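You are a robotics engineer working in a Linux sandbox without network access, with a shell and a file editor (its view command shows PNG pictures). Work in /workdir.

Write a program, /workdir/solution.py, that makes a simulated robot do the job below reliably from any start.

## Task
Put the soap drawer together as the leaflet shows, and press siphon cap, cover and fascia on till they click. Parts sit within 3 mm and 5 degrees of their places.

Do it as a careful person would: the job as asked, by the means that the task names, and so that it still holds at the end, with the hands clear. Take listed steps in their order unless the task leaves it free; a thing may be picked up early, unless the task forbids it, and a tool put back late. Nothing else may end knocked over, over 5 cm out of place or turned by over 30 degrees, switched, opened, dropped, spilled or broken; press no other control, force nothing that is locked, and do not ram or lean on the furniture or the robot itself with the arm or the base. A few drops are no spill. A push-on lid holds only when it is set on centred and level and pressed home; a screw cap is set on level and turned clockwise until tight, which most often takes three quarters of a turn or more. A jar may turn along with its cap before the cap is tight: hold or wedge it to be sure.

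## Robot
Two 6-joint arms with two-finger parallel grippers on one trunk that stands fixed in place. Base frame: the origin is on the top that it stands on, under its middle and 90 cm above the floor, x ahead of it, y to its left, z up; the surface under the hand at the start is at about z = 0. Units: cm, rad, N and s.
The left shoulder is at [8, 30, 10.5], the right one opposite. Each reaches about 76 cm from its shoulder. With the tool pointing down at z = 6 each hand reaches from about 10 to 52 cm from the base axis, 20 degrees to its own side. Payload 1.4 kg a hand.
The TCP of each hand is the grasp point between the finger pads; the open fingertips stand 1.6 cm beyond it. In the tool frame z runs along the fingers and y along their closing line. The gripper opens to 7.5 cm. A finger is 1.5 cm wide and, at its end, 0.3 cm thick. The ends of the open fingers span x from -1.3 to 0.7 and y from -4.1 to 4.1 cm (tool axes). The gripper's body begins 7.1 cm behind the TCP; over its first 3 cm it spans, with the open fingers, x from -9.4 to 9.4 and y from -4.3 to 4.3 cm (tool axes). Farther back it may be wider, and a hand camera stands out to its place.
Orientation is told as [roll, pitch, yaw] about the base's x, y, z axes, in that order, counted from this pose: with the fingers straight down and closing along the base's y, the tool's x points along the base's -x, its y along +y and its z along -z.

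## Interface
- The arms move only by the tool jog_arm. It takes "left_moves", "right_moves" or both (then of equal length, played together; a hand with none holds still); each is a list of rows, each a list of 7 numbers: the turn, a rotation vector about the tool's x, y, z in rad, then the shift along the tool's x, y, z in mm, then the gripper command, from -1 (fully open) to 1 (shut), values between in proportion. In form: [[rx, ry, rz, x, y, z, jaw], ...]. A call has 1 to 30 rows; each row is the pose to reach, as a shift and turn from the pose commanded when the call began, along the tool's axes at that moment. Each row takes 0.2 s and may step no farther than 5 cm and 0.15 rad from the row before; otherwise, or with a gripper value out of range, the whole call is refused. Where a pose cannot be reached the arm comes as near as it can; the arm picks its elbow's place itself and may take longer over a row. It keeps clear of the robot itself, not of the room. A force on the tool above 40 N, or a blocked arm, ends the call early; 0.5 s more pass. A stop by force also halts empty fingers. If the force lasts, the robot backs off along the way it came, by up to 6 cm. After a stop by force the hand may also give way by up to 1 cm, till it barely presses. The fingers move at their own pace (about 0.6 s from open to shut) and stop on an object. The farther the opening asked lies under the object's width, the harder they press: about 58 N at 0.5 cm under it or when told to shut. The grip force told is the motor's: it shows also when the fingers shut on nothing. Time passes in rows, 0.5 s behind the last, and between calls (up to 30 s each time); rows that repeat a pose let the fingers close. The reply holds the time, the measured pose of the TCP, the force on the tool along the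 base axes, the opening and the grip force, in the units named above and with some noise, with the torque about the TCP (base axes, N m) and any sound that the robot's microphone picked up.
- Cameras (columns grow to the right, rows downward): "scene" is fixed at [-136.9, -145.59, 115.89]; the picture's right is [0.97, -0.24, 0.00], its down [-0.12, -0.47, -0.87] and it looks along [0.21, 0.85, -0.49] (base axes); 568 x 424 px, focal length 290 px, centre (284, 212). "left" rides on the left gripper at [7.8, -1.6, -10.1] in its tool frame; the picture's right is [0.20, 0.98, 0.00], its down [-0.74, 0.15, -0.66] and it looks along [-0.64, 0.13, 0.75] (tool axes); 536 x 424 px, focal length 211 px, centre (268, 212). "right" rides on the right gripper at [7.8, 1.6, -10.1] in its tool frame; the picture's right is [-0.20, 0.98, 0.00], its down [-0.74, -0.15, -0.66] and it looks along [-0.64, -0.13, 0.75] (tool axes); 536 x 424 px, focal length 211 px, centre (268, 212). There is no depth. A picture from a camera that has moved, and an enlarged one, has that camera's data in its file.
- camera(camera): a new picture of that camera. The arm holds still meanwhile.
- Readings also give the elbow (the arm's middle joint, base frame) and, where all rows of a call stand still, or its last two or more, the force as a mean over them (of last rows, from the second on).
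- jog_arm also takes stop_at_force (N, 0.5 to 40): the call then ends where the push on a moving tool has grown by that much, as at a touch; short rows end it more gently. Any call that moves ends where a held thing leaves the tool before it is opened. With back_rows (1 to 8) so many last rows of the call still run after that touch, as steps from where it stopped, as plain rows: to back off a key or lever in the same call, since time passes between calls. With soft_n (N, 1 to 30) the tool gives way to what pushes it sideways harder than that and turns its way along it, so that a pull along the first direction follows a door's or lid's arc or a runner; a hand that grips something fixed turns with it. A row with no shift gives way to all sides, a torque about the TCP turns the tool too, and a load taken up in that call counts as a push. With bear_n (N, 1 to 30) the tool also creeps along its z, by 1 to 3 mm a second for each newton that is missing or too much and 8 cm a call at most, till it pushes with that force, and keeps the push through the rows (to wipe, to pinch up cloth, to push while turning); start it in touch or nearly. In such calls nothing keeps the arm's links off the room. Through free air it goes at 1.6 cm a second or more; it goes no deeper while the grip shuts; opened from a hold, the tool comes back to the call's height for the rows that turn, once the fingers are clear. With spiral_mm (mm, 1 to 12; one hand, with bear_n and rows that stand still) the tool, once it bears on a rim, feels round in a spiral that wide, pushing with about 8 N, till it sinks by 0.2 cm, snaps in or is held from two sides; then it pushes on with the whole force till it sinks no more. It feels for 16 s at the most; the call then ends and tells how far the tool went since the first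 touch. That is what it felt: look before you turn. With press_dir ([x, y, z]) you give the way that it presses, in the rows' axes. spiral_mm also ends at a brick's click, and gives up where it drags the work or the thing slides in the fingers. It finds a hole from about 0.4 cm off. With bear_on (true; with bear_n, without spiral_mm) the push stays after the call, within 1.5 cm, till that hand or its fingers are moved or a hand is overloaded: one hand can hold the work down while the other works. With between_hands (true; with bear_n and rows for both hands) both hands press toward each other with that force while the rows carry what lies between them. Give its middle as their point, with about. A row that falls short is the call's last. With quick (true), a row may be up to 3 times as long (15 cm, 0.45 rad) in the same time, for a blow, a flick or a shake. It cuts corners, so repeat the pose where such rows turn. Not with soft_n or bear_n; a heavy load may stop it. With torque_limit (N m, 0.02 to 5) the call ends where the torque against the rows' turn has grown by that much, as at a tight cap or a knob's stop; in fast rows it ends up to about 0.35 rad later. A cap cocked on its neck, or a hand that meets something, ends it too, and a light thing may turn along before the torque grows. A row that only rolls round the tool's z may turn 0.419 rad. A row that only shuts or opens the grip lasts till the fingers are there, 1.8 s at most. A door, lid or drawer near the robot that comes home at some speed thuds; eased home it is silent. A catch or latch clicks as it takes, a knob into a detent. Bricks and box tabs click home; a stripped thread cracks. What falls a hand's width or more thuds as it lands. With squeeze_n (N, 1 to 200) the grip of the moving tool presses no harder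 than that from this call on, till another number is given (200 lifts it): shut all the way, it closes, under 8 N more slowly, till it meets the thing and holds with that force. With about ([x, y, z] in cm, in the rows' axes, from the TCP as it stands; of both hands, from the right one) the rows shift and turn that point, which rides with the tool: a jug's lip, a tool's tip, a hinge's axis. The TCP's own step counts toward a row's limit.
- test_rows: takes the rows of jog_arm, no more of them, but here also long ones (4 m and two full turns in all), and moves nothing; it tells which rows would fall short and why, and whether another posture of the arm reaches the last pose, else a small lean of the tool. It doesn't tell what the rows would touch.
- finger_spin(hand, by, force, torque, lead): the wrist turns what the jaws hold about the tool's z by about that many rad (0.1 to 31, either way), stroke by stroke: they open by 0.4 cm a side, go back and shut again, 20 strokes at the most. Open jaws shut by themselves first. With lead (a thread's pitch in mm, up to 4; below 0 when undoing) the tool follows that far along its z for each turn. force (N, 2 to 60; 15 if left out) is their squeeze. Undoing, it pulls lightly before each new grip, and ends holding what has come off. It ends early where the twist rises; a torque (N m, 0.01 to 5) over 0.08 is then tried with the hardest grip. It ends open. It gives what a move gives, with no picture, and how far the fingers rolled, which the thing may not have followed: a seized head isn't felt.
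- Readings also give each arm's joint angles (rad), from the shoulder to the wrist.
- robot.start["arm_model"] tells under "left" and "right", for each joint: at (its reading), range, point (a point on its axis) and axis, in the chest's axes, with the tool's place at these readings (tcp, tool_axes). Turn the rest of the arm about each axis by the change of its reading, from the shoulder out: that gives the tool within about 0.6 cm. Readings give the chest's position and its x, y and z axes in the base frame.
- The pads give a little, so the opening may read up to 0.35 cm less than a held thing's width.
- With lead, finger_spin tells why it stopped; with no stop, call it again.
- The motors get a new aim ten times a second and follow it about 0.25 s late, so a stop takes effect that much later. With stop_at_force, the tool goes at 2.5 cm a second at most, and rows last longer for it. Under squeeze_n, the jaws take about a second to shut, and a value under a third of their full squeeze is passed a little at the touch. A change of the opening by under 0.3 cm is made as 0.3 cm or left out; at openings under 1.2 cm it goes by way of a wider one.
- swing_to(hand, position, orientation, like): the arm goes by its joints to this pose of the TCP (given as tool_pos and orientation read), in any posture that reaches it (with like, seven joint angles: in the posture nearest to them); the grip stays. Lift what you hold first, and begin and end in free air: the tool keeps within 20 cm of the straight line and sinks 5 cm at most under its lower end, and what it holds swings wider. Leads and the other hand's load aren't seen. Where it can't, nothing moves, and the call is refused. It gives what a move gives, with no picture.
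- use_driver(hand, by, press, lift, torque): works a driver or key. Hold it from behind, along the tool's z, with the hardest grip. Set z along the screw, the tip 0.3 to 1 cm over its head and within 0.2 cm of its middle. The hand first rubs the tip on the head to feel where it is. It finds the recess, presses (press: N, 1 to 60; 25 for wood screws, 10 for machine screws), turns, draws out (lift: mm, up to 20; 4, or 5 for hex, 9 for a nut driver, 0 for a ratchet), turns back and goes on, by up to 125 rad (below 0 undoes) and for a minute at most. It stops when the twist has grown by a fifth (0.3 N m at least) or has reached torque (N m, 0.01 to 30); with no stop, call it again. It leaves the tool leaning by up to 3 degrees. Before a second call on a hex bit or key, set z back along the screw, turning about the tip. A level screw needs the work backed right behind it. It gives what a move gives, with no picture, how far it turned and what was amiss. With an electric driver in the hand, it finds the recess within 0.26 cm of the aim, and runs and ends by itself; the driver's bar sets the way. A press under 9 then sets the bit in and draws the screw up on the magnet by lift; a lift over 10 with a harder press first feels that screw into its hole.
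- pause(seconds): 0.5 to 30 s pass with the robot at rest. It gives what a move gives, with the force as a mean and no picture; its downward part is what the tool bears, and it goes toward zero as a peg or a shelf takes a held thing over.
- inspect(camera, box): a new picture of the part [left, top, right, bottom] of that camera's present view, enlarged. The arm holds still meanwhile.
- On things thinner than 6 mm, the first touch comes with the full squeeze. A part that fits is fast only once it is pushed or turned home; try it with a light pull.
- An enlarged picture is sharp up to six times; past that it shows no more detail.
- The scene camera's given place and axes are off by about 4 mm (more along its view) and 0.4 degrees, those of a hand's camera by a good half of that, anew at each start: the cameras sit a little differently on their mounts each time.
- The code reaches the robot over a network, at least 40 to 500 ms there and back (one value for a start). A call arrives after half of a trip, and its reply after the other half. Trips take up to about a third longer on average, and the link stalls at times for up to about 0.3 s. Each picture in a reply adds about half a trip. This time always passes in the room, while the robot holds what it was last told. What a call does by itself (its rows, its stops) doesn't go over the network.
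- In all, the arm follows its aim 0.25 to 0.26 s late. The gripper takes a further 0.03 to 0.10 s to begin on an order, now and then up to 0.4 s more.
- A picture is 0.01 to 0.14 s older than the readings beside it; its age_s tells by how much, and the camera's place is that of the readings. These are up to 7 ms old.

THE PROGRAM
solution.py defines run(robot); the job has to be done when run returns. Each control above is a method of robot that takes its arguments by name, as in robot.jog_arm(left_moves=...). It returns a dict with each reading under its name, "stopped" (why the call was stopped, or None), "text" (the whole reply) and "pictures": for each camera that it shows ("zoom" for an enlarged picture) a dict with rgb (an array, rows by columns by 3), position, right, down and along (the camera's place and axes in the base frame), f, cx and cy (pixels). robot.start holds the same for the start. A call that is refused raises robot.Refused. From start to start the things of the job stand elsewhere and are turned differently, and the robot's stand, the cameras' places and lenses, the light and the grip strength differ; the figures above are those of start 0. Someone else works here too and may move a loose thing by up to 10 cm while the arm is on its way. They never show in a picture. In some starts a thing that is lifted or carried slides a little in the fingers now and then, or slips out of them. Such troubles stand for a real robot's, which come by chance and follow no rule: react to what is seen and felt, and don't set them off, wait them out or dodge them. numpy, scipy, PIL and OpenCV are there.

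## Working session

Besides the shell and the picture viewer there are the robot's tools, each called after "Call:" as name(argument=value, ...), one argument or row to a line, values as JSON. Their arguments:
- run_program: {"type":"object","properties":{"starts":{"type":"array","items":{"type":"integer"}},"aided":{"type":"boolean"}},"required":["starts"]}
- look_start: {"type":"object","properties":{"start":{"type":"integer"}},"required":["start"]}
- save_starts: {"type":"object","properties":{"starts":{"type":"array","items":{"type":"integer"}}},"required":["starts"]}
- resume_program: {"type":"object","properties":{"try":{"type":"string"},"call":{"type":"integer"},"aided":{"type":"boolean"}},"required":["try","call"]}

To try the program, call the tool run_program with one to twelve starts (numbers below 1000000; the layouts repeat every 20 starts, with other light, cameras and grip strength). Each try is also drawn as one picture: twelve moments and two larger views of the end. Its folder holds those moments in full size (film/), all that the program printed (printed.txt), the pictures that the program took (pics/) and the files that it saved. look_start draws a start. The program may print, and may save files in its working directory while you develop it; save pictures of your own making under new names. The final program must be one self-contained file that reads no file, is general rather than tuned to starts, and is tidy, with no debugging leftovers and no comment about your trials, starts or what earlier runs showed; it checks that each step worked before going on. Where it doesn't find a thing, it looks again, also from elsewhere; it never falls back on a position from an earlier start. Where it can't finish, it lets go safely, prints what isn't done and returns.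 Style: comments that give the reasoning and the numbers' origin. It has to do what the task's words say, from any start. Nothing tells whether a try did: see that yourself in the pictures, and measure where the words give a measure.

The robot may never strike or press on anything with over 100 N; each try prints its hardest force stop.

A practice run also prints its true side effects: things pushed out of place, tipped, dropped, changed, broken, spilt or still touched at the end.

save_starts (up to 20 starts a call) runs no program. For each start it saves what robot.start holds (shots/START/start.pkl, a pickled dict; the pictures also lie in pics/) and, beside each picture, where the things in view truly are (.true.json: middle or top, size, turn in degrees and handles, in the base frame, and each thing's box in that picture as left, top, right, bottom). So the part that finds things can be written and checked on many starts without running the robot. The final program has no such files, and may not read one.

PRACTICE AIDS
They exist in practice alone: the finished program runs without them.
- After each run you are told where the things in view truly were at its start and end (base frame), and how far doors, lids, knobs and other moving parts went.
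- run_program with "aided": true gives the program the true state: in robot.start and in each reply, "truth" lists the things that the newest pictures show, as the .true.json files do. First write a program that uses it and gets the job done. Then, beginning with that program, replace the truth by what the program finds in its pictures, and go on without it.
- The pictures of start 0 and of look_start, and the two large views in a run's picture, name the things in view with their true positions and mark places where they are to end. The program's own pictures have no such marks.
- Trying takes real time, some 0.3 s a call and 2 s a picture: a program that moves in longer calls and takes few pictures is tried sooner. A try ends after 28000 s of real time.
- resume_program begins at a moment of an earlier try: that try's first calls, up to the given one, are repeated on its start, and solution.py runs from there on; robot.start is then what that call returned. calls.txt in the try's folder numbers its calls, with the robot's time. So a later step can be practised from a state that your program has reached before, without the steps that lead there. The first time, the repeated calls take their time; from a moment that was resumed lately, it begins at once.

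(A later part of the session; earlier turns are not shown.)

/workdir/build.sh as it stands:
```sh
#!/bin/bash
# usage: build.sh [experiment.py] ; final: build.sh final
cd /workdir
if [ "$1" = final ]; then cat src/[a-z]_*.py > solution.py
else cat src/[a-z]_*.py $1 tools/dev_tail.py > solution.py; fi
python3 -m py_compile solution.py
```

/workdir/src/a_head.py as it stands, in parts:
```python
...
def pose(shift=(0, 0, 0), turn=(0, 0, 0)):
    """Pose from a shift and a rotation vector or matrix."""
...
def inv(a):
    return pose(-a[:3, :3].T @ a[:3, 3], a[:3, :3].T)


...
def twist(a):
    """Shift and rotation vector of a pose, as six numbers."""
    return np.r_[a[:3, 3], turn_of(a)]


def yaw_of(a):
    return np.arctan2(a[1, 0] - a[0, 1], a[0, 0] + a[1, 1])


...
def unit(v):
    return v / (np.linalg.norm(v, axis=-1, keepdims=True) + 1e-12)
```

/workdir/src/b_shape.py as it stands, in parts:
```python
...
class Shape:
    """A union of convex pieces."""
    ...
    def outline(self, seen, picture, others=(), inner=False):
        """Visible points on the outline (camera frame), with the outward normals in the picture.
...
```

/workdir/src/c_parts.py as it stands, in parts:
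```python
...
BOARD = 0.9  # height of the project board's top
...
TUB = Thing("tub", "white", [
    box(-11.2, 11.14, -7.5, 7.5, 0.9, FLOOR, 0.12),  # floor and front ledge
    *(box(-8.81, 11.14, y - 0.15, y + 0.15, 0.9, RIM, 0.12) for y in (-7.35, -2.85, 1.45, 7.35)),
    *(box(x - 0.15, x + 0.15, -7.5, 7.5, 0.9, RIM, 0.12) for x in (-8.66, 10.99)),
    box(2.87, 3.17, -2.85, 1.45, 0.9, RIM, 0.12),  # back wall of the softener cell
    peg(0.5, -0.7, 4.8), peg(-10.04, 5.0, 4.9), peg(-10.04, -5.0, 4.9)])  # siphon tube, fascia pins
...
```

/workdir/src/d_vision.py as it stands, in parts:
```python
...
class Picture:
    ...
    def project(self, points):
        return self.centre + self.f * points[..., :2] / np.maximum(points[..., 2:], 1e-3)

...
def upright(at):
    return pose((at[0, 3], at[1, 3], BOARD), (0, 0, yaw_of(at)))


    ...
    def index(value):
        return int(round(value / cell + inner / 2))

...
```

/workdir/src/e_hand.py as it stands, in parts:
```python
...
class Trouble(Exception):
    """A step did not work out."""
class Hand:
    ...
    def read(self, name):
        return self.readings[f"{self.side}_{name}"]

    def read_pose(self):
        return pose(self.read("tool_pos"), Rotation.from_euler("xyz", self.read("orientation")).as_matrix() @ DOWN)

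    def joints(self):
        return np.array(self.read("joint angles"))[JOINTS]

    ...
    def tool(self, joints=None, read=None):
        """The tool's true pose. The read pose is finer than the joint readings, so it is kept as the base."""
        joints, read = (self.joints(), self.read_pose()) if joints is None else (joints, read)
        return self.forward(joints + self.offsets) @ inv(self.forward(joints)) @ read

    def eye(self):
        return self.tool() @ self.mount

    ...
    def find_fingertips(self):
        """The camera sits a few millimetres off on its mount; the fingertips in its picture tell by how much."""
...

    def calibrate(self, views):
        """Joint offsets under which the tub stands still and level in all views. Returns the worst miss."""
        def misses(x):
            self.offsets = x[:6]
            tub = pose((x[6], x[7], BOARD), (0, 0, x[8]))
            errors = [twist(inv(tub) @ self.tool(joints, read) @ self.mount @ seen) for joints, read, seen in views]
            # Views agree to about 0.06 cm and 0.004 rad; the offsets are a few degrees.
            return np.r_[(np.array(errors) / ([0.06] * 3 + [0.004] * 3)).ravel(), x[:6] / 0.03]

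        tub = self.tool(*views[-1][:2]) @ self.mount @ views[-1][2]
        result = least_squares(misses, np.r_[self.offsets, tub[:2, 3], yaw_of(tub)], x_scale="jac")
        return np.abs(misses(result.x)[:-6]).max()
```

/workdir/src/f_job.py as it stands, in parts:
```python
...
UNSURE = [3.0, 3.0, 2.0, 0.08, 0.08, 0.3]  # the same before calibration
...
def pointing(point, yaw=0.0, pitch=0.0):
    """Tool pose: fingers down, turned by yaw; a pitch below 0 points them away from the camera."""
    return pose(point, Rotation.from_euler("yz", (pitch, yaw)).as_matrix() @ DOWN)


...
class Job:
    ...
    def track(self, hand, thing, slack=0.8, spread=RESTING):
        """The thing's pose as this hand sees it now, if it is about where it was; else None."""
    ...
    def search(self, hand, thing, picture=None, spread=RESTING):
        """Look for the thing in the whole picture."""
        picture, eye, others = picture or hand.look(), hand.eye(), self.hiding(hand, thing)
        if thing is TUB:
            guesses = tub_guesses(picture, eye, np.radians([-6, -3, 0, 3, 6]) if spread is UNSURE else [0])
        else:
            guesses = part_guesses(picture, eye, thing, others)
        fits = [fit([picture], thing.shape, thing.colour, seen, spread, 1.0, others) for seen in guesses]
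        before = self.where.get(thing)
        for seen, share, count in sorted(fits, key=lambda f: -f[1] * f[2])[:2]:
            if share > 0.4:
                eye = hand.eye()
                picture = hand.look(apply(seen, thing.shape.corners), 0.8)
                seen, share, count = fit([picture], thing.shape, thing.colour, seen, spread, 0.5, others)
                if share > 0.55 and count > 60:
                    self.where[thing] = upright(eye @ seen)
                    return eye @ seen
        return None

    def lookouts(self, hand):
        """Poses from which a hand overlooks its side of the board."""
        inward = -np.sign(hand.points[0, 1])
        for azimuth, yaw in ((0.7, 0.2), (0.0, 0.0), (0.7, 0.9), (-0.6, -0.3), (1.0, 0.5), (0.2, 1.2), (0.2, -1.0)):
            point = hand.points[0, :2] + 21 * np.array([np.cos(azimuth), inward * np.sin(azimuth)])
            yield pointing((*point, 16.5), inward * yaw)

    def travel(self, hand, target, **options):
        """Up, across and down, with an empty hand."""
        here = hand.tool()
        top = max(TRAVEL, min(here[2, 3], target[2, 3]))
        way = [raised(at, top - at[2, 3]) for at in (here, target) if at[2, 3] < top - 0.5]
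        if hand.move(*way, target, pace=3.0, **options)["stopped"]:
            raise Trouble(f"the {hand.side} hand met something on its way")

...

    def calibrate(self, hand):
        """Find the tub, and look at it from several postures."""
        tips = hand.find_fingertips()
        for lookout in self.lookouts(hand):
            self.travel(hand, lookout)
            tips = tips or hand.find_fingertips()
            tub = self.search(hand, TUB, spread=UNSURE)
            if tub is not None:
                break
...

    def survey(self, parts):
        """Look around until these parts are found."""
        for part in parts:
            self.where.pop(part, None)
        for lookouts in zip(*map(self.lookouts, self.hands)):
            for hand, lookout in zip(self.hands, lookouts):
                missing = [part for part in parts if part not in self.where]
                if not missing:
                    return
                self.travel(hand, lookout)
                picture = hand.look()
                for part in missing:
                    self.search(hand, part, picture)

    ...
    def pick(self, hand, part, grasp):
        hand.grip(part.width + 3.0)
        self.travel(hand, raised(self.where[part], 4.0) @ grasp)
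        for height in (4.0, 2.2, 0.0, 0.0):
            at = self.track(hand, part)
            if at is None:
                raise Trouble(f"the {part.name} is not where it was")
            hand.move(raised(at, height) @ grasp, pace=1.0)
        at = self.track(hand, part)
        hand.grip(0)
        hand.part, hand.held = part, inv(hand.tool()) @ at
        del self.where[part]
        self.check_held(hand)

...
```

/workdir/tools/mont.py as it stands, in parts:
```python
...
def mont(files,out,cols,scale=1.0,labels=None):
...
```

```bash
cd /workdir && cat tools/exp1.py tools/dev_tail.py tools/mont.py tools/show.py
```

```text
def run(robot):
    job=Job(robot); L,R=job.hands
    for h in job.hands:
        m0=h.mount.copy(); job.calibrate(h); job.park(h)
        dbg(h.side,'offsets',np.degrees(h.offsets),'mount',h.mount[:3,3]-m0[:3,3],'tub',twist(job.where[TUB]))
    job.survey(PARTS)
    for p,a in job.where.items(): dbg(p.name,a[:3,3],np.degrees(yaw_of(a)))
    for part in (CAP,GATE,FASCIA,INSERT,COVER):
        for h in job.hands: job.park(h)
        at=job.where[part]
        pl=job.plan(part,at,at,1); c,h,g=pl; o=R if h is L else L
        dbg('PLAN',part.name,c,h.side,twist(g), job.plan(part,at,job.where[TUB]@part.place,part.entry))
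        job.pick(h,part,g); dbg('opening',h.read('opening'),h.read('finger_force'),'held vs plan',twist(g@h.held))
        T0=h.tool(); s=1 if h is L else -1
        h.move(raised(T0,2)); job.check_held(h)
        yaw=yaw_of(T0@pose(turn=DOWN))
        h.move(raised(T0,15-T0[2,3]))
        for yw,pt in ((yaw,0),(-s*.75,0),(-s*.75,-.9)):
            h.move(pointing((27,s*9,16 if pt==0 else 19),yw,pt))
            job.travel(o,pointing((26,-s*9,14),s*1.4,-.9))
            pts=apply(inv(o.eye())@h.tool()@h.held,part.shape.corners); o.look(pts,1.5)
        job.park(o)
        h.move(raised(T0,15-T0[2,3]),raised(T0,2)); job.check_held(h); h.move(raised(T0,.05),pace=.5); h.grip(part.width+3)
        job.where[part]=at; h.part=None
        job.travel(h,raised(T0,15-T0[2,3]))

# ======== development only ========
import pickle as _pk, traceback as _tb
_LOG=[]
np.set_printoptions(precision=2,suppress=True,linewidth=170)
class _Spy:
    def __init__(s,r): s._r=r; s.start=r.start; s.Refused=r.Refused; s.n=0; s.truth=r.start.get('truth'); s.last=r.start
    def __getattr__(s,name):
        f=getattr(s._r,name)
        def g(**k):
            r=f(**k); s.n+=1
            if 'truth' in r and r['truth']: s.truth=r['truth']
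            if 'left_tool_pos' in r: s.last=r
            for c,p in r.get('pictures',{}).items():
                p['id']=s.n
                _LOG.append(('pic',s.n,k.get('camera'),{a:(b if a!='rgb' else cv2.imencode('.jpg',b,[1,97,cv2.IMWRITE_JPEG_SAMPLING_FACTOR,cv2.IMWRITE_JPEG_SAMPLING_FACTOR_444])[1]) for a,b in p.items()},{a:b for a,b in s.last.items() if a.startswith(('left_','right_'))},r.get('truth')))
            if name not in ('camera','inspect'):
                extra=[l for l in r['text'].split('\n') if not l.startswith(('left_','right_','time_s','chest','left joints','right joints','truth'))]
                _LOG.append(('call',s.n,name,k,{a:b for a,b in r.items() if a not in('pictures','truth')}))
                if extra: dbg('  !',name,{a:b for a,b in k.items() if 'moves' not in a},' | '.join(extra)[:400])
            return r
        return g
_SPY=[None]
_DBG=[]
def dbg(*a): _DBG.append(f'[{_SPY[0].n}] '+' '.join(str(x) for x in a))
_P0=Picture.__init__
def _pinit(s,d): _P0(s,d); s.id=d.get('id')
Picture.__init__=_pinit
_fit=fit
def fit(pictures,shape,colour,seen,spread,slack,others=(),prior=None):
    out=_fit(pictures,shape,colour,seen,spread,slack,others,prior)
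    name=next((t.name for t in (TUB,*PARTS) if t.shape is shape),'other')
    _LOG.append(('fit',[p.id for p in pictures],name,colour,seen,spread,slack,[(o.pieces,a) for o,a in others],prior,out,shape.pieces))
    d=twist(inv(seen@pose(shape.middle))@out[0]@pose(shape.middle))
    dbg('    fit',name,[p.id for p in pictures],f'f={pictures[-1].f:.0f} share {out[1]:.2f} n {out[2]} moved mm',10*d[:3],'deg',np.degrees(d[3:]))
    return out
_run=run
def run(robot):
    _SPY[0]=_Spy(robot)
    try: _run(_SPY[0])
    except Exception: print(_tb.format_exc()[-900:]); dbg(_tb.format_exc())
    finally:
        _pk.dump((robot.start,_LOG),open('log.pkl','wb')); open('dbg.txt','w').write('\n'.join(_DBG)+'\n')
import sys
from PIL import Image, ImageDraw
def mont(files,out,cols,scale=1.0,labels=None):
    ims=[Image.open(f).convert('RGB') if isinstance(f,str) else f for f in files]
    w=int(max(i.width for i in ims)*scale);h=int(max(i.height for i in ims)*scale)
    rows=(len(ims)+cols-1)//cols
    M=Image.new('RGB',(w*cols,h*rows))
    for k,i in enumerate(ims):
        i=i.resize((int(i.width*scale),int(i.height*scale)),Image.LANCZOS)
        if labels: ImageDraw.Draw(i).text((3,3),str(labels[k]),fill=(255,0,255))
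        M.paste(i,((k%cols)*w,(k//cols)*h))
    M.save(out)
if __name__=='__main__':
    mont(sys.argv[4:],sys.argv[1],int(sys.argv[2]),float(sys.argv[3]),[f.split('/')[-1][:-4] for f in sys.argv[4:]])
import sys; sys.path.insert(0,'tools')
import pickle, numpy as np
from PIL import Image
from mont import mont
def pics(path):
    L=pickle.load(open(path,'rb')); out=[]
    for t,r,s in L[1:]:
        for k,c in r.get('pictures',{}).items(): out.append((t,k,c,s,r))
    return out
if __name__=='__main__':
    P=pics(sys.argv[1]); idx=eval(sys.argv[4]) if len(sys.argv)>4 else range(len(P))
    idx=[i for i in idx if i<len(P)]
    mont([Image.fromarray(P[i][2]['rgb'][::-1,::-1].copy()) for i in idx],'view/a.png',int(sys.argv[2]),float(sys.argv[3]),[f'{i} {P[i][0]}' for i in idx]); print(len(P))
```

```bash
cd /workdir && ls view runs/007_start7 && cat runs/007_start7/dbg.txt | cut -c1-200 | head -80; cat tools/cal2.py
```

```text
runs/007_start7:
calls.txt
dbg.txt
film
film.png
log.pkl
pics
printed.txt
solution.py

view:
a.png
b.png
l.png
r.png
[1]     fit other [1] f=673 share 0.43 n 110 moved mm [ 1.37  0.11 -2.82] deg [ 0. -0. -0.]
[3]     fit tub [3] f=211 share 0.88 n 184 moved mm [ 5.67 -1.46 -0.7 ] deg [2.01 1.37 0.07]
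[3]     fit tub [3] f=211 share 0.88 n 184 moved mm [ 5.06 -0.85 -1.16] deg [-0.92  1.52  0.05]
[3]     fit tub [3] f=211 share 0.88 n 184 moved mm [ 3.93 -2.18 -1.04] deg [-3.81  1.78 -2.97]
[3]     fit tub [3] f=211 share 0.88 n 185 moved mm [3.27 0.89 0.36] deg [4.96 1.21 0.09]
[4]     fit tub [4] f=546 share 0.96 n 494 moved mm [ 0.56  0.19 -0.8 ] deg [ 0.27 -0.17  0.19]
[6]     fit tub [6] f=342 share 0.87 n 351 moved mm [-0.24 -6.02 -0.15] deg [0.24 0.04 0.29]
[8]     fit tub [8] f=376 share 0.84 n 500 moved mm [1.92 2.24 0.24] deg [ 0.49  0.17 -0.14]
[10]     fit tub [10] f=412 share 0.75 n 474 moved mm [-1.   -1.28 -0.43] deg [ 0.28  0.05 -0.11]
[12]     fit tub [12] f=282 share 0.94 n 272 moved mm [-0.12 -1.77  0.73] deg [ 0.23 -0.28  0.22]
[13] left offsets [-0.   -0.4   0.33 -2.34 -1.38 -3.26] mount [-0.14 -0.01  0.28] tub [34.99 16.09  0.9   0.    0.    0.  ]
[14]     fit other [14] f=682 share 0.66 n 139 moved mm [-0.39  1.9  -2.63] deg [-0. -0.  0.]
[16]     fit tub [16] f=211 share 0.13 n 36 moved mm [ -8.8  -13.93  12.52] deg [  1.2    2.5  -10.78]
[16]     fit tub [16] f=211 share 0.12 n 35 moved mm [ -6.9  -11.43  11.87] deg [ 1.05  2.68 -7.88]
[16]     fit tub [16] f=211 share 0.12 n 36 moved mm [-10.34 -13.25  12.28] deg [  1.35   2.47 -13.65]
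[16]     fit tub [16] f=211 share 0.09 n 14 moved mm [ 2.04 -5.62 -0.75] deg [0.17 1.23 2.21]
[18]     fit tub [18] f=211 share 0.08 n 14 moved mm [ 1.34  3.69 -3.57] deg [ 2.    0.16 -1.29]
[18]     fit tub [18] f=211 share 0.10 n 19 moved mm [-6.73  0.02  4.46] deg [1.21 0.26 1.67]
[18]     fit tub [18] f=211 share 0.13 n 18 moved mm [-0.01  5.37  1.62] deg [ 2.5  -0.13 -0.91]
[18]     fit tub [18] f=211 share 0.07 n 15 moved mm [0.55 3.33 0.22] deg [ 1.86  0.08 -0.6 ]
[20]     fit tub [20] f=211 share 0.13 n 28 moved mm [ 2.71  3.95 -6.7 ] deg [ 3.84  2.94 -1.73]
[20]     fit tub [20] f=211 share 0.20 n 50 moved mm [ 11.19 -10.25  -7.4 ] deg [-2.71 -0.36 -1.06]
[20]     fit tub [20] f=211 share 0.19 n 24 moved mm [-2.59  3.4   1.58] deg [ 3.31  0.98 -0.36]
[20]     fit tub [20] f=211 share 0.18 n 51 moved mm [ 9.05  5.63 -8.27] deg [ 0.42  0.31 -0.16]
[22]     fit tub [22] f=211 share 0.09 n 39 moved mm [ 26.09   6.73 -20.92] deg [ 0.83 -7.01 14.68]
[22]     fit tub [22] f=211 share 0.20 n 16 moved mm [ 3.68  0.32 -2.27] deg [-1.08 -0.43  5.34]
[22]     fit tub [22] f=211 share 0.11 n 24 moved mm [-9.45 -0.6   8.02] deg [0.58 1.18 2.52]
[22]     fit tub [22] f=211 share 0.10 n 17 moved mm [-1.4   1.34 -0.74] deg [0.68 0.44 0.42]
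[24]     fit tub [24] f=211 share 0.00 n 0 moved mm [ 1.2  -1.18 -0.24] deg [ 0.08 -0.01  0.08]
[24]     fit tub [24] f=211 share 0.00 n 0 moved mm [-1.69 -1.08 -1.75] deg [ 0.3  -0.18 -0.42]
[24]     fit tub [24] f=211 share 0.04 n 5 moved mm [ 2.55 -4.25  3.47] deg [-0.22  0.39  1.78]
[24]     fit tub [24] f=211 share 0.00 n 0 moved mm [ 0.98 -6.69 -0.17] deg [0.05 0.01 2.66]
[26]     fit tub [26] f=211 share 0.24 n 55 moved mm [ 1.25 -2.84 -0.31] deg [-0.23  0.52 -1.88]
[26]     fit tub [26] f=211 share 0.24 n 55 moved mm [ 2.48 -0.62 -0.4 ] deg [-0.22  0.52 -4.88]
[26]     fit tub [26] f=211 share 0.09 n 43 moved mm [-5.86  2.13  3.77] deg [5.04 1.04 1.65]
[26]     fit tub [26] f=211 share 0.13 n 42 moved mm [1.1  3.37 0.04] deg [ 5.77  0.77 -2.63]
[28]     fit tub [28] f=211 share 0.20 n 48 moved mm [-2.09 -1.72 -5.42] deg [-3.38  3.95 -0.09]
[28]     fit tub [28] f=211 share 0.13 n 36 moved mm [-6.42  3.5  11.73] deg [4.5  1.9  3.45]
[28]     fit tub [28] f=211 share 0.07 n 39 moved mm [ 1.67 -1.67 -5.68] deg [-5.72  3.79  0.47]
[28]     fit tub [28] f=211 share 0.14 n 42 moved mm [-1.94  3.53  2.56] deg [-0.56  2.05 -0.13]
[28] Traceback (most recent call last):
  File "solution.py", line 805, in run
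    try: _run(_SPY[0])
         ~~~~^^^^^^^^^
  File "solution.py", line 744, in run
    m0=h.mount.copy(); job.calibrate(h); job.park(h)
                       ~~~~~~~~~~~~~^^^
  File "solution.py", line 666, in calibrate
    raise Trouble("the tub is nowhere to be seen")
<run_path>.Trouble: the tub is nowhere to be seen

import sys; sys.path.insert(0,'tools')
exec(''.join(open(f'src/{n}.py').read() for n in ('a_head','b_shape','d_vision')))
import pickle
from scipy.spatial import cKDTree
from show import pics
from mont import mont
from PIL import Image
np.set_printoptions(linewidth=200,suppress=True,precision=3)
def camT(c): return pose(c['position'],Rotation.from_matrix(np.stack([c['right'],c['down'],c['along']],1)).as_matrix())
def toolT(s,h): return pose(s[h+'_tool_pos'],Rotation.from_euler('xyz',s[h+'_orientation']).as_matrix()@DOWN)
def draw(c,items,sc=1.5,others=()):
    pic=Picture(c); im=cv2.resize(c['rgb'],None,fx=sc,fy=sc,interpolation=cv2.INTER_CUBIC)
    for sh,T in items:
        pts,n=sh.outline(T,pic,others,inner=True)
        for u in (pic.project(pts)+.5)*sc-.5: im[int(round(u[1])),int(round(u[0]))]=(255,0,0)
    return Image.fromarray(im[::-1,::-1].copy())
def geofit(groups,Ts,g,free,model,colour,reach=(4,3,2,2),others=None,dof=6,inner=False):
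    """groups: lists of Pictures that share a camera pose"""
    for R in reach:
        sh=model(g); meas=[]
        for gi,(G,T) in enumerate(zip(groups,Ts)):
            for p in G:
                pts,n=(sh(p) if callable(sh) else sh).outline(T,p,others[gi] if others else (),inner=inner)
                if len(pts)==0: continue
                at=p.project(pts); off,cl=p.edges(at,n,R,colour); k=cl>.2
                meas.append((gi,p,at[k]+off[k,None]*n[k],n[k],cl[k]))
        def res(sh,Ts,only=None):
            out=[]
            for gi,p,m,n0,w in meas:
                if only is not None and gi!=only: out.append(None); continue
                pts,n=(sh(p) if callable(sh) else sh).outline(Ts[gi],p,(),inner=inner); at=p.project(pts)
                j=cKDTree(np.c_[at,n*20]).query(np.c_[m,n0*20])[1]
                out.append(((at[j]-m)*n[j]).sum(1))
            return out
        r0=res(sh,Ts); w=np.concatenate([m[4] for m in meas]); cols=[]
        def col(r1,e): return np.concatenate([np.clip((a-b)/e,-1e4,1e4)*(np.abs(a-b)<1.5) if a is not None else 0*b for a,b in zip(r1,r0)])
        for a in free: cols.append(col(res(model({**g,a:g[a]+.005}),Ts),.005))
        for gi in range(len(Ts)):
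            for k in range(dof):
                d=np.zeros(6); d[k]=e=.005 if k<3 else .0005
                cols.append(col(res(sh,[T@pose(d[:3],d[3:]) for T in Ts],gi),e))
        J=np.array(cols).T; r=np.concatenate(r0); x=np.zeros(J.shape[1])
        for it in range(6):
            W=w/(1+((r+J@x)/(R/5))**2); H=J.T*W@J+np.eye(len(x))*3; x=-np.linalg.solve(H,J.T@(W*r))
        for i,a in enumerate(free): g[a]+=x[i]
        for gi in range(len(Ts)):
            d=np.zeros(6); d[:dof]=x[len(free)+dof*gi:][:dof]; Ts[gi]=Ts[gi]@pose(d[:3],d[3:])
    sd=np.sqrt(np.diag(np.linalg.inv(H)))
    print('med',np.median(np.abs(r+J@x)).round(3),len(r),{a:f'{g[a]:.3f}~{sd[i]:.3f}' for i,a in enumerate(free)})
    return g,Ts
```

View /workdir/start0/pics/000_left.png

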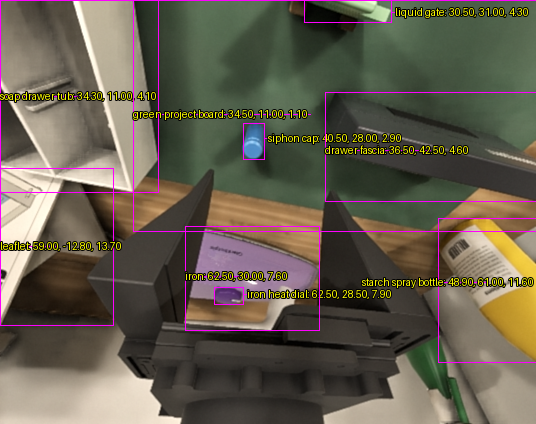

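```bash
cd /workdir && python3 - <<'E'
import re
s=open('src/f_job.py').read()
a=s.index('    def calibrate(self, hand):'); b=s.index('    def survey(self, parts):')
s=s[:a]+'''    def tub_views(self, hand):
        """Poses from which a hand sees the tub, in postures that differ as much as the arm allows."""
        inward = -np.sign(hand.points[0, 1])
        for near, far in (((33, 0.0, 14), (42, 1.0, 16)), ((30, 1.5, 15), (44, 0.5, 14)),
                          ((24, 1.2, 14), (39, 1.5, 14)), ((36, 0.8, 13), (31, 1.05, 16))):
            towards = self.where[TUB][:2, 3] - hand.points[0, :2]
            reach, yaw, height = far if np.linalg.norm(towards) > 40 else near
            towards = towards - 5 * np.array([np.cos(yaw), inward * np.sin(yaw)])
            yield pointing((*(hand.points[0, :2] + reach * unit(towards)), height), inward * yaw)

    def calibrate(self, hand):
        """Find the tub, and look at it from several postures."""
        tips = hand.find_fingertips()
        for lookout in itertools.chain(self.tub_views(hand) if TUB in self.where else (), self.lookouts(hand)):
            self.travel(hand, lookout)
            tips = tips or hand.find_fingertips()
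            tub = self.search(hand, TUB, spread=UNSURE)
            if tub is not None:
                break
        else:
            raise Trouble("the tub is nowhere to be seen")
        views = [(hand.joints(), hand.read_pose(), inv(hand.eye()) @ tub)]
        hand.calibrate(views)
        self.where[TUB] = upright(hand.eye() @ views[0][2])
        for target in self.tub_views(hand):
            self.travel(hand, target)
            tub = self.track(hand, TUB, 1.2, UNSURE)
            if tub is None:
                tub = self.search(hand, TUB, spread=UNSURE)
            if tub is None:
                continue
            view = (hand.joints(), hand.read_pose(), inv(hand.eye()) @ tub)
            views.append(view)
            if hand.calibrate(views) > 8:  # the tub has been moved since the earlier views
                views = [view]
                hand.calibrate(views)
            self.where[TUB] = upright(hand.eye() @ view[2])

'''+s[b:]
open('src/f_job.py','w').write(s)
E
cat > tools/v.py <<'E'
"""viewer: v.py RUN cols scale ids...   (draws the last fits of each picture)"""
import sys,glob; sys.path.insert(0,'/workdir/tools')
exec(''.join(open(f'/workdir/src/{n}.py').read() for n in ('a_head','b_shape','c_parts','d_vision')))
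import pickle
from mont import mont
from PIL import Image
np.set_printoptions(linewidth=200,suppress=True,precision=3)
def load(run):
    p=sorted(glob.glob(f'/workdir/runs/{run}*/log.pkl'))[0]
    start,L=pickle.load(open(p,'rb'))
    pics={}
    for e in L:
        if e[0]=='pic' and (e[1] not in pics):
            d=dict(e[3]); d['jpg']=d.pop('rgb'); d['cam']=e[2]; d['read']=e[4]; d['truth']=e[5]; pics[e[1]]=d
    return start,L,pics
def rgb(d):
    if 'rgb' not in d: d['rgb']=cv2.imdecode(d['jpg'],1)
    return d
def draw(d,items,sc=1.0,guess=()):
    rgb(d); pic=Picture(d); im=cv2.resize(d['rgb'],None,fx=sc,fy=sc,interpolation=cv2.INTER_CUBIC)
    for its,col in ((guess,(0,255,255)),(items,(255,0,0))):
        for sh,T,others in its:
            pts,n=sh.outline(T,pic,others,inner=True)
            for u in (pic.project(pts)+.5)*sc-.5:
                x,y=int(round(u[0])),int(round(u[1])); im[y:y+1+(sc>1.2),x:x+1+(sc>1.2)]=col
    return Image.fromarray(im[::-1,::-1].copy())
if __name__=='__main__':
    start,L,pics=load(sys.argv[1]); cols=int(sys.argv[2]); sc=float(sys.argv[3]); ids=[]; raw='raw' in sys.argv; g='guess' in sys.argv
    for a in sys.argv[4:]:
        if a in('raw','guess'): continue
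        if '-' in a: lo,hi=map(int,a.split('-')); ids+=[i for i in pics if lo<=i<=hi]
        else: ids.append(int(a))
    ims=[]
    for i in ids:
        last={}
        for e in L:
            if e[0]=='fit' and i in e[1] and not raw: last[e[2]]=e
        its=[(Shape(e[10]),e[9][0],[(Shape(p),a) for p,a in e[7]]) for e in last.values()]
        gs=[(Shape(e[10]),e[4],[(Shape(p),a) for p,a in e[7]]) for e in last.values()] if g else ()
        ims.append(draw(pics[i],its,sc,gs))
    mont(ims,'/workdir/view/a.png',cols,1.0,ids); print(ids)
E
./build.sh tools/exp1.py
```

```text
(no output)
```

Call:
run_program(
  starts=[7],
  aided=true,
)

```text
start 7: the program ran to its end; ended at 57 s after 48 calls; force stops 0; side effects: none; picture: runs/008_start7/film.png
truly, at the start (base frame, cm): soap drawer tub middle [34.3, 16.0, 4.1], turned -90.0 degrees; liquid gate middle [30.5, 36.0, 4.3], turned -90.0 degrees; bleach insert middle [36.5, -15.0, 4.2], turned -90.0 degrees; siphon cap middle [40.5, 33.0, 2.9], turned -90.0 degrees; softener cover middle [34.5, -22.5, 2.2], turned -90.0 degrees; drawer fascia middle [36.5, 47.5, 4.6], turned -90.0 degrees; green project board middle [34.5, 16.0, 1.1], turned -90.0 degrees; steamer switch middle [55.0, -30.7, 5.6], turned to -0.0 degrees (shut 0.0, open 50.0); garment steamer middle [52.2, -40.4, 11.8], turned -90.0 degrees; steamer lid middle [55.0, -36.7, 15.5], turned to -0.0 degrees (shut 0.0, open 95.0); iron heat dial middle [62.5, 33.5, 7.9], turned to 0.0 degrees (shut 0.0, open 270.0); leaflet middle [59.0, -7.8, 13.7], turned -90.0 degrees; iron middle [62.5, 35.0, 7.6], turned -90.0 degrees; lint roller middle [27.0, -40.0, 2.6], turned -85.0 degrees; steam button middle [55.0,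 -45.2, 15.2], slid to -0.0 (shut 0.0, open 0.3); garment steamer cord middle [68.1, -43.5, 3.8]
truly, at the end (base frame, cm): soap drawer tub middle [30.5, 7.8, 4.1], turned -92.0 degrees; liquid gate middle [30.5, 36.0, 4.3], turned -90.0 degrees; bleach insert middle [36.5, -15.0, 4.2], turned -90.0 degrees; siphon cap middle [40.5, 33.0, 2.9], turned -90.0 degrees; softener cover middle [34.5, -22.5, 2.2], turned -90.0 degrees; drawer fascia middle [36.5, 47.5, 4.6], turned -90.0 degrees; lint roller middle [27.0, -40.0, 2.6], turned -85.0 degrees; green project board middle [34.5, 16.0, 1.1], turned -90.0 degrees; iron heat dial middle [62.5, 33.5, 7.9], turned to 0.0 degrees (shut 0.0, open 270.0); iron middle [62.5, 35.0, 7.6], turned -90.0 degrees; garment steamer middle [52.2, -40.4, 11.8], turned -90.0 degrees; steamer lid middle [55.0, -36.7, 15.5], turned to -0.0 degrees (shut 0.0, open 95.0); steamer switch middle [55.0, -30.7, 5.6], turned to -0.0 degrees (shut 0.0, open 50.0); starch trigger middle [45.4, 65.4, 18.1], turned to -0.0 degrees (shut 0.0, open 20.0); starch spray bottle middle [48.9, 66.0, 11.6], turned -170.0 degrees; clothes brush middle [31.0, 66.0, 1.8], turned -176.0 degrees
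truly, parts that move: steamer switch turns from 0 (shut) to 50 (open) degrees: -0 at the start, -0 to -0 on the way, -0 at the end; steamer lid turns from 0 (shut) to 95 (open) degrees: -0 at the start, -0 to -0 on the way, -0 at the end; iron heat dial turns from 0 (shut) to 270 (open) degrees: 0 at the start, 0 to 0 on the way, 0 at the end; steam button slides from 0 (shut) to 3 (open) mm: -0 at the start, -0 to -0 on the way, -0 at the end; starch trigger turns from 0 (shut) to 20 (open) degrees: -0 at the start, -0 to -0 on the way, -0 at the end
Traceback (most recent call last):
  File "solution.py", line 810, in run
    try: _run(_SPY[0])
         ~~~~^^^^^^^^^
  File "solution.py", line 758, in run
    job.pick(h,part,g); dbg('opening',h.read('opening'),h.read('finger_force'),'held vs plan',twist(g@h.held))
    ~~~~~~~~^^^^^^^^^^
  File "solution.py", line 730, in pick
    raise Trouble(f"the {part.name} is not where it was")
<run_path>.Trouble: the siphon cap is not where it was
```

```bash
cd /workdir && cat runs/008_start7/dbg.txt | cut -c1-200 | head -120; python3 tools/v.py 008 4 0.7 14-48
```

```text
[1]     fit other [1] f=673 share 0.43 n 110 moved mm [ 1.37  0.11 -2.82] deg [ 0. -0. -0.]
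[3]     fit tub [3] f=211 share 0.88 n 182 moved mm [ 4.51 -1.36 -0.27] deg [2.26 1.27 0.25]
[3]     fit tub [3] f=211 share 0.87 n 181 moved mm [ 3.91 -0.76 -0.8 ] deg [-0.68  1.43  0.23]
[3]     fit tub [3] f=211 share 0.87 n 181 moved mm [ 5.78 -2.04 -0.73] deg [-3.59  1.69 -2.79]
[3]     fit tub [3] f=211 share 0.87 n 181 moved mm [-5.94 -1.07  9.75] deg [-0.83 -1.54  0.29]
[4]     fit tub [4] f=542 share 0.95 n 487 moved mm [ 0.55  0.17 -1.09] deg [ 0.12 -0.03  0.11]
[6]     fit tub [6] f=342 share 0.86 n 361 moved mm [ 0.11 -7.49 -0.37] deg [-0.03 -0.06  0.18]
[8]     fit tub [8] f=377 share 0.81 n 502 moved mm [0.56 1.65 0.25] deg [ 0.48  0.26 -0.21]
[10]     fit tub [10] f=408 share 0.77 n 469 moved mm [-0.13 -1.04 -0.25] deg [ 0.41 -0.12 -0.08]
[12]     fit tub [12] f=285 share 0.15 n 95 moved mm [ 2.39 -0.79 12.25] deg [-5.25 -0.14 -2.42]
[13]     fit tub [13] f=211 share 0.97 n 207 moved mm [ 1.77 -0.94  0.51] deg [ 0.63 -3.36  3.42]
[13]     fit tub [13] f=211 share 0.97 n 207 moved mm [2.02 1.   1.76] deg [ 0.32  2.55 -2.57]
[13]     fit tub [13] f=211 share 0.97 n 207 moved mm [-3.9   0.06  0.62] deg [ 0.86 -6.33  3.42]
[13]     fit tub [13] f=211 share 0.97 n 207 moved mm [ 2.08 -0.03  0.51] deg [ 0.55 -3.38  0.42]
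[14]     fit tub [14] f=355 share 0.98 n 342 moved mm [ 0.15 -0.24 -0.53] deg [-0.15  0.11 -0.06]
[15] left offsets [-0.    0.29 -0.47 -2.06 -1.47  0.07] mount [-0.14 -0.01  0.28] tub [31.69  7.2   0.9   0.    0.    0.02]
[16]     fit other [16] f=682 share 0.67 n 140 moved mm [-0.39  1.9  -2.63] deg [-0. -0.  0.]
[18]     fit tub [18] f=211 share 0.92 n 305 moved mm [4.44 3.43 0.31] deg [-0.1   0.37  0.83]
[18]     fit tub [18] f=211 share 0.93 n 305 moved mm [ 3.07  3.43 -3.01] deg [-0.07  3.37  0.83]
[18]     fit tub [18] f=211 share 0.92 n 305 moved mm [1.05 2.58 0.31] deg [-0.08  0.37 -2.17]
[18]     fit tub [18] f=211 share 0.92 n 305 moved mm [-3.78 -0.95  4.15] deg [-0.18 -2.62 -2.17]
[19]     fit tub [19] f=379 share 0.94 n 549 moved mm [ 0.04  0.02 -0.14] deg [0.01 0.02 0.01]
[21]     fit tub [21] f=376 share 0.93 n 559 moved mm [0.43 0.65 0.43] deg [ 0.01  0.06 -0.08]
[23]     fit tub [23] f=352 share 0.91 n 399 moved mm [-0.46  0.77 -0.02] deg [ 0.2  -0.13  0.01]
[25]     fit tub [25] f=376 share 0.88 n 502 moved mm [ 1.2  -1.6   0.14] deg [ 0.11  0.32 -0.21]
[27]     fit tub [27] f=505 share 0.86 n 413 moved mm [-3.94  2.16  0.31] deg [ 0.1   0.32 -0.11]
[28] right offsets [ 0.    0.16 -0.12 -0.28  0.76  1.87] mount [ 0.04 -0.19  0.26] tub [30.62  7.9   0.9   0.    0.   -0.03]
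[30]     fit siphon cap [30] f=211 share 0.66 n 8 moved mm [-3.39 -4.27 -0.16] deg [0.01 0.   0.15]
[31]     fit siphon cap [31] f=1243 share 0.83 n 45 moved mm [ 0.23  0.3  -0.55] deg [ 0.03 -0.04 -1.13]
[31]     fit softener cover [30] f=211 share 0.50 n 11 moved mm [-0.18  0.86 -0.  ] deg [-0.   -0.    6.71]
[31]     fit softener cover [30] f=211 share 0.50 n 11 moved mm [-6.83  3.94 -0.1 ] deg [-0.   -0.01 15.44]
[31]     fit softener cover [30] f=211 share 0.25 n 7 moved mm [  0.64 -18.18  -0.33] deg [  0.01  -0.02 -13.45]
[31]     fit softener cover [30] f=211 share 0.33 n 10 moved mm [  3.35 -16.14  -0.29] deg [ 0.01 -0.02 -9.35]
[32]     fit softener cover [32] f=1243 share 0.31 n 39 moved mm [-1.4   0.23 -0.03] deg [ 0.01 -0.    0.44]
[33]     fit softener cover [33] f=1243 share 0.38 n 41 moved mm [-1.39  0.43 -0.03] deg [ 0.   -0.    0.72]
[33]     fit liquid gate [30] f=211 share 0.42 n 22 moved mm [-4.87 -5.55 -0.43] deg [0.06 0.06 0.45]
[33]     fit liquid gate [30] f=211 share 0.40 n 21 moved mm [-3.78 -7.11 -0.39] deg [0.06 0.06 9.21]
[33]     fit liquid gate [30] f=211 share 0.42 n 22 moved mm [-5.39 -4.46 -0.45] deg [ 0.06  0.06 -8.44]
[33]     fit liquid gate [30] f=211 share 0.48 n 20 moved mm [-6.64 -4.03 -0.58] deg [ -0.01   0.   -15.62]
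[34]     fit liquid gate [34] f=1243 share 0.59 n 110 moved mm [ 1.1  -0.11 -1.5 ] deg [ 0.92 -0.68  2.05]
[36]     fit softener cover [36] f=211 share 0.95 n 68 moved mm [ 3.84 -2.33 -1.51] deg [-0.02  0.28  1.15]
[36]     fit softener cover [36] f=211 share 0.95 n 68 moved mm [ 0.12  0.18 -1.51] deg [-0.02  0.27 10.14]
[36]     fit softener cover [36] f=211 share 0.95 n 68 moved mm [ 4.53 -3.96 -1.51] deg [-0.02  0.27 -7.83]
[36]     fit softener cover [36] f=211 share 0.95 n 68 moved mm [-3.8   2.54 -1.52] deg [-0.02  0.28 19.12]
[37]     fit softener cover [37] f=1105 share 0.86 n 324 moved mm [ 0.44 -0.21 -1.85] deg [-0.72 -0.12 -0.26]
[37]     fit bleach insert [36] f=211 share 0.47 n 31 moved mm [ 0.73 -2.11 -0.1 ] deg [ 0.02 -0.01  0.78]
[37]     fit bleach insert [36] f=211 share 0.47 n 31 moved mm [ 0.86 -3.74 -0.09] deg [ 0.03 -0.01 -8.11]
[37]     fit bleach insert [36] f=211 share 0.47 n 31 moved mm [ 1.35 -1.56 -0.1 ] deg [-0.05 -0.01  9.1 ]
[37]     fit bleach insert [36] f=211 share 0.47 n 31 moved mm [ 0.23 -4.62 -0.09] deg [  0.03  -0.   -17.01]
[38]     fit bleach insert [38] f=1177 share 0.59 n 141 moved mm [ 5.84  1.02 -8.83] deg [-1.61  0.89 -0.71]
[38]     fit drawer fascia [36] f=211 share 0.00 n 8 moved mm [5.77 1.05 0.14] deg [-0.02 -0.   10.27]
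[38]     fit drawer fascia [36] f=211 share 0.00 n 7 moved mm [4.01 0.13 0.09] deg [-0.01 -0.    2.27]
[38]     fit drawer fascia [36] f=211 share 0.00 n 8 moved mm [5.75 1.88 0.14] deg [-0.04 -0.   18.12]
[38]     fit drawer fascia [36] f=211 share 0.50 n 9 moved mm [ 0.1  -0.74  0.01] deg [ 0.01 -0.   -5.83]
[39]     fit drawer fascia [39] f=1109 share 0.67 n 38 moved mm [-0.5  -0.43 -0.01] deg [-0.  -0.  -1.4]
[41]     fit siphon cap [41] f=211 share 0.77 n 14 moved mm [-2.09 -2.35 -0.3 ] deg [-0.   -0.02 -1.39]
[42]     fit siphon cap [42] f=1243 share 0.94 n 91 moved mm [ 0.63 -0.1  -0.94] deg [-0.06 -0.23  2.2 ]
[42]     fit drawer fascia [41] f=211 share 0.87 n 45 moved mm [ 1.59 -6.05 -1.47] deg [-0.09 -0.06  3.3 ]
[42]     fit drawer fascia [41] f=211 share 0.87 n 45 moved mm [-2.36  4.12 -1.4 ] deg [-0.07 -0.05 -5.66]
[42]     fit drawer fascia [41] f=211 share 0.86 n 44 moved mm [-6.38  8.94 -1.47] deg [ -0.06  -0.06 -14.62]
[42]     fit drawer fascia [41] f=211 share 0.87 n 45 moved mm [  5.59 -21.48  -1.46] deg [-0.08 -0.05 12.3 ]
[43]     fit drawer fascia [43] f=739 share 0.58 n 136 moved mm [ 0.63  0.6  -0.77] deg [0.24 0.33 0.31]
[43] tub [30.62  7.9   0.9 ] -1.5124149357557524
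[43] liquid gate [30.24 36.35  0.9 ] 4.438430778077905
[43] softener cover [ 34.72 -22.27   0.9 ] 0.8661960928729872
[43] bleach insert [ 37.12 -14.7    0.9 ] -0.6118816904076019
[43] siphon cap [41.09 33.73  0.9 ] 0.8080623071333174
[43] drawer fascia [36.27 47.98  0.9 ] 3.6464021358543537
[45] PLAN siphon cap 0 left [-0.27  0.    4.41  0.    2.94  0.  ] (0, <<run_path>.Hand object at 0x7f7379eb0d70>, array([[-0.98,  0.  ,  0.2 , -0.27],
       [ 0.  ,  1.  ,  0.  ,  0.  ],
       [-0.2 ,  0.  , -0.98,  4.41],
       [ 0.  ,  0.  ,  0.  ,  1.  ]]))
[48]     fit siphon cap [48] f=1243 share 0.00 n 3 moved mm [-1.49  1.58 -0.02] deg [-0.05 -0.   -0.02]
[48] Traceback (most recent call last):
  File "solution.py", line 810, in run
    try: _run(_SPY[0])
         ~~~~^^^^^^^^^
  File "solution.py", line 758, in run
    job.pick(h,part,g); dbg('opening',h.read('opening'),h.read('finger_force'),'held vs plan',twist(g@h.held))
    ~~~~~~~~^^^^^^^^^^
  File "solution.py", line 730, in pick
    raise Trouble(f"the {part.name} is not where it was")
<run_path>.Trouble: the siphon cap is not where it was

[14, 16, 18, 19, 21, 23, 25, 27, 30, 31, 32, 33, 34, 36, 37, 38, 39, 41, 42, 43, 48]
```

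View /workdir/view/a.png

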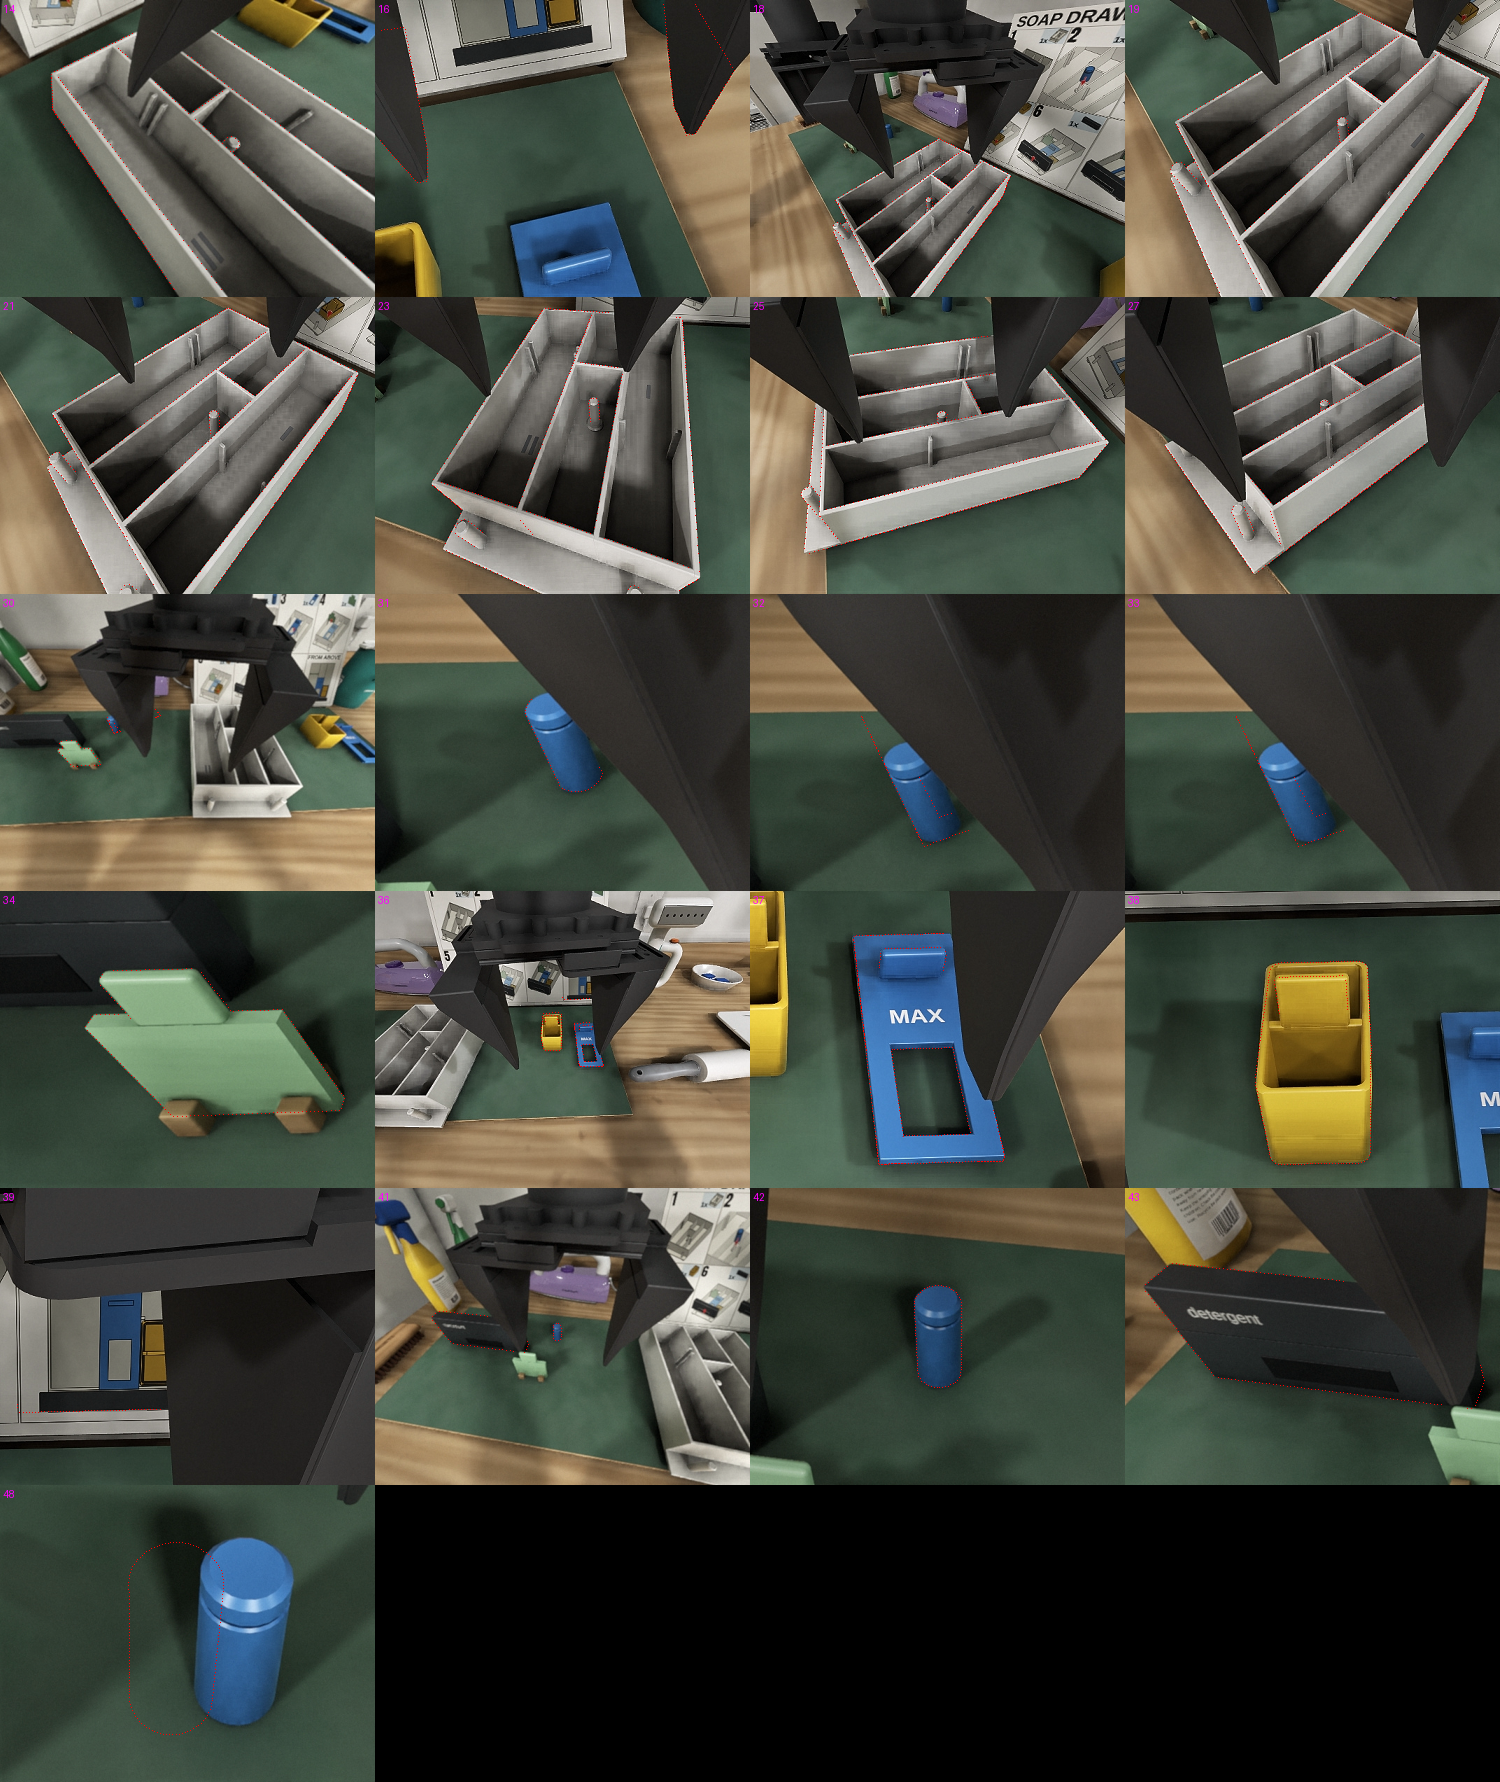

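```bash
cd /workdir && python3 - <<'E'
s=open('src/e_hand.py').read()
a=s.index('    def calibrate(self, views):')
s=s[:a]+'''    def calibrate(self, groups):
        """Joint offsets under which the tub stands level, and still within each group of views.

        A view is (joint readings, read tool pose, the tub's pose in the camera). Returns the worst miss.
        """
        def misses(x):
            self.offsets = x[:6]
            errors = [twist(inv(pose((*at[:2], BOARD), (0, 0, at[2]))) @ self.tool(joints, read) @ self.mount @ seen)
                      for at, views in zip(x[6:].reshape(-1, 3), groups) for joints, read, seen in views]
            # Views agree to about 0.06 cm and 0.004 rad; the offsets are a few degrees.
            return np.r_[(np.array(errors) / ([0.06] * 3 + [0.004] * 3)).ravel(), x[:6] / 0.03]

        tubs = [self.tool(*views[0][:2]) @ self.mount @ views[0][2] for views in groups]
        result = least_squares(misses, np.r_[self.offsets, np.ravel([(*t[:2, 3], yaw_of(t)) for t in tubs])], x_scale="jac")
        return np.abs(misses(result.x)[:-6]).max()


'''
open('src/e_hand.py','w').write(s)
s=open('src/f_job.py').read()
a=s.index('        views = [(hand.joints()'); b=s.index('    def survey(self, parts):')
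s=s[:a]+'''        groups = [[]]
        for turn in range(10):
            if tub is not None:
                view = (hand.joints(), hand.read_pose(), inv(hand.eye()) @ tub)
                groups[-1].append(view)
                if hand.calibrate(groups) > 8 and len(groups[-1]) > 1:  # the tub has been moved meanwhile
                    groups.append([groups[-1].pop()])
                    hand.calibrate(groups)
                self.where[TUB] = upright(hand.eye() @ view[2])
            if sum(len(views) - 1 for views in groups) >= 4:
                break
            self.travel(hand, list(self.tub_views(hand))[turn % 4])
            tub = self.track(hand, TUB, 1.2, UNSURE)
            if tub is None:
                tub = self.search(hand, TUB, spread=UNSURE)

'''+s[b:]
s=s.replace('''                if share > 0.55 and count > 60:
''','''                whole = len(thing.shape.outline(seen, picture, inner=thing is TUB)[0])
                if share > 0.5 and count > max(60, 0.3 * whole):
''')
s=s.replace('''            at = self.track(hand, part)
            if at is None:
                raise''','''            at = self.track(hand, part)
            if at is None:
                at = self.search(hand, part)
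            if at is None:
                raise''')
s=s.replace('''        before = self.where.get(thing)
''','')
open('src/f_job.py','w').write(s)
E
./build.sh tools/exp1.py
```

```text
(no output)
```

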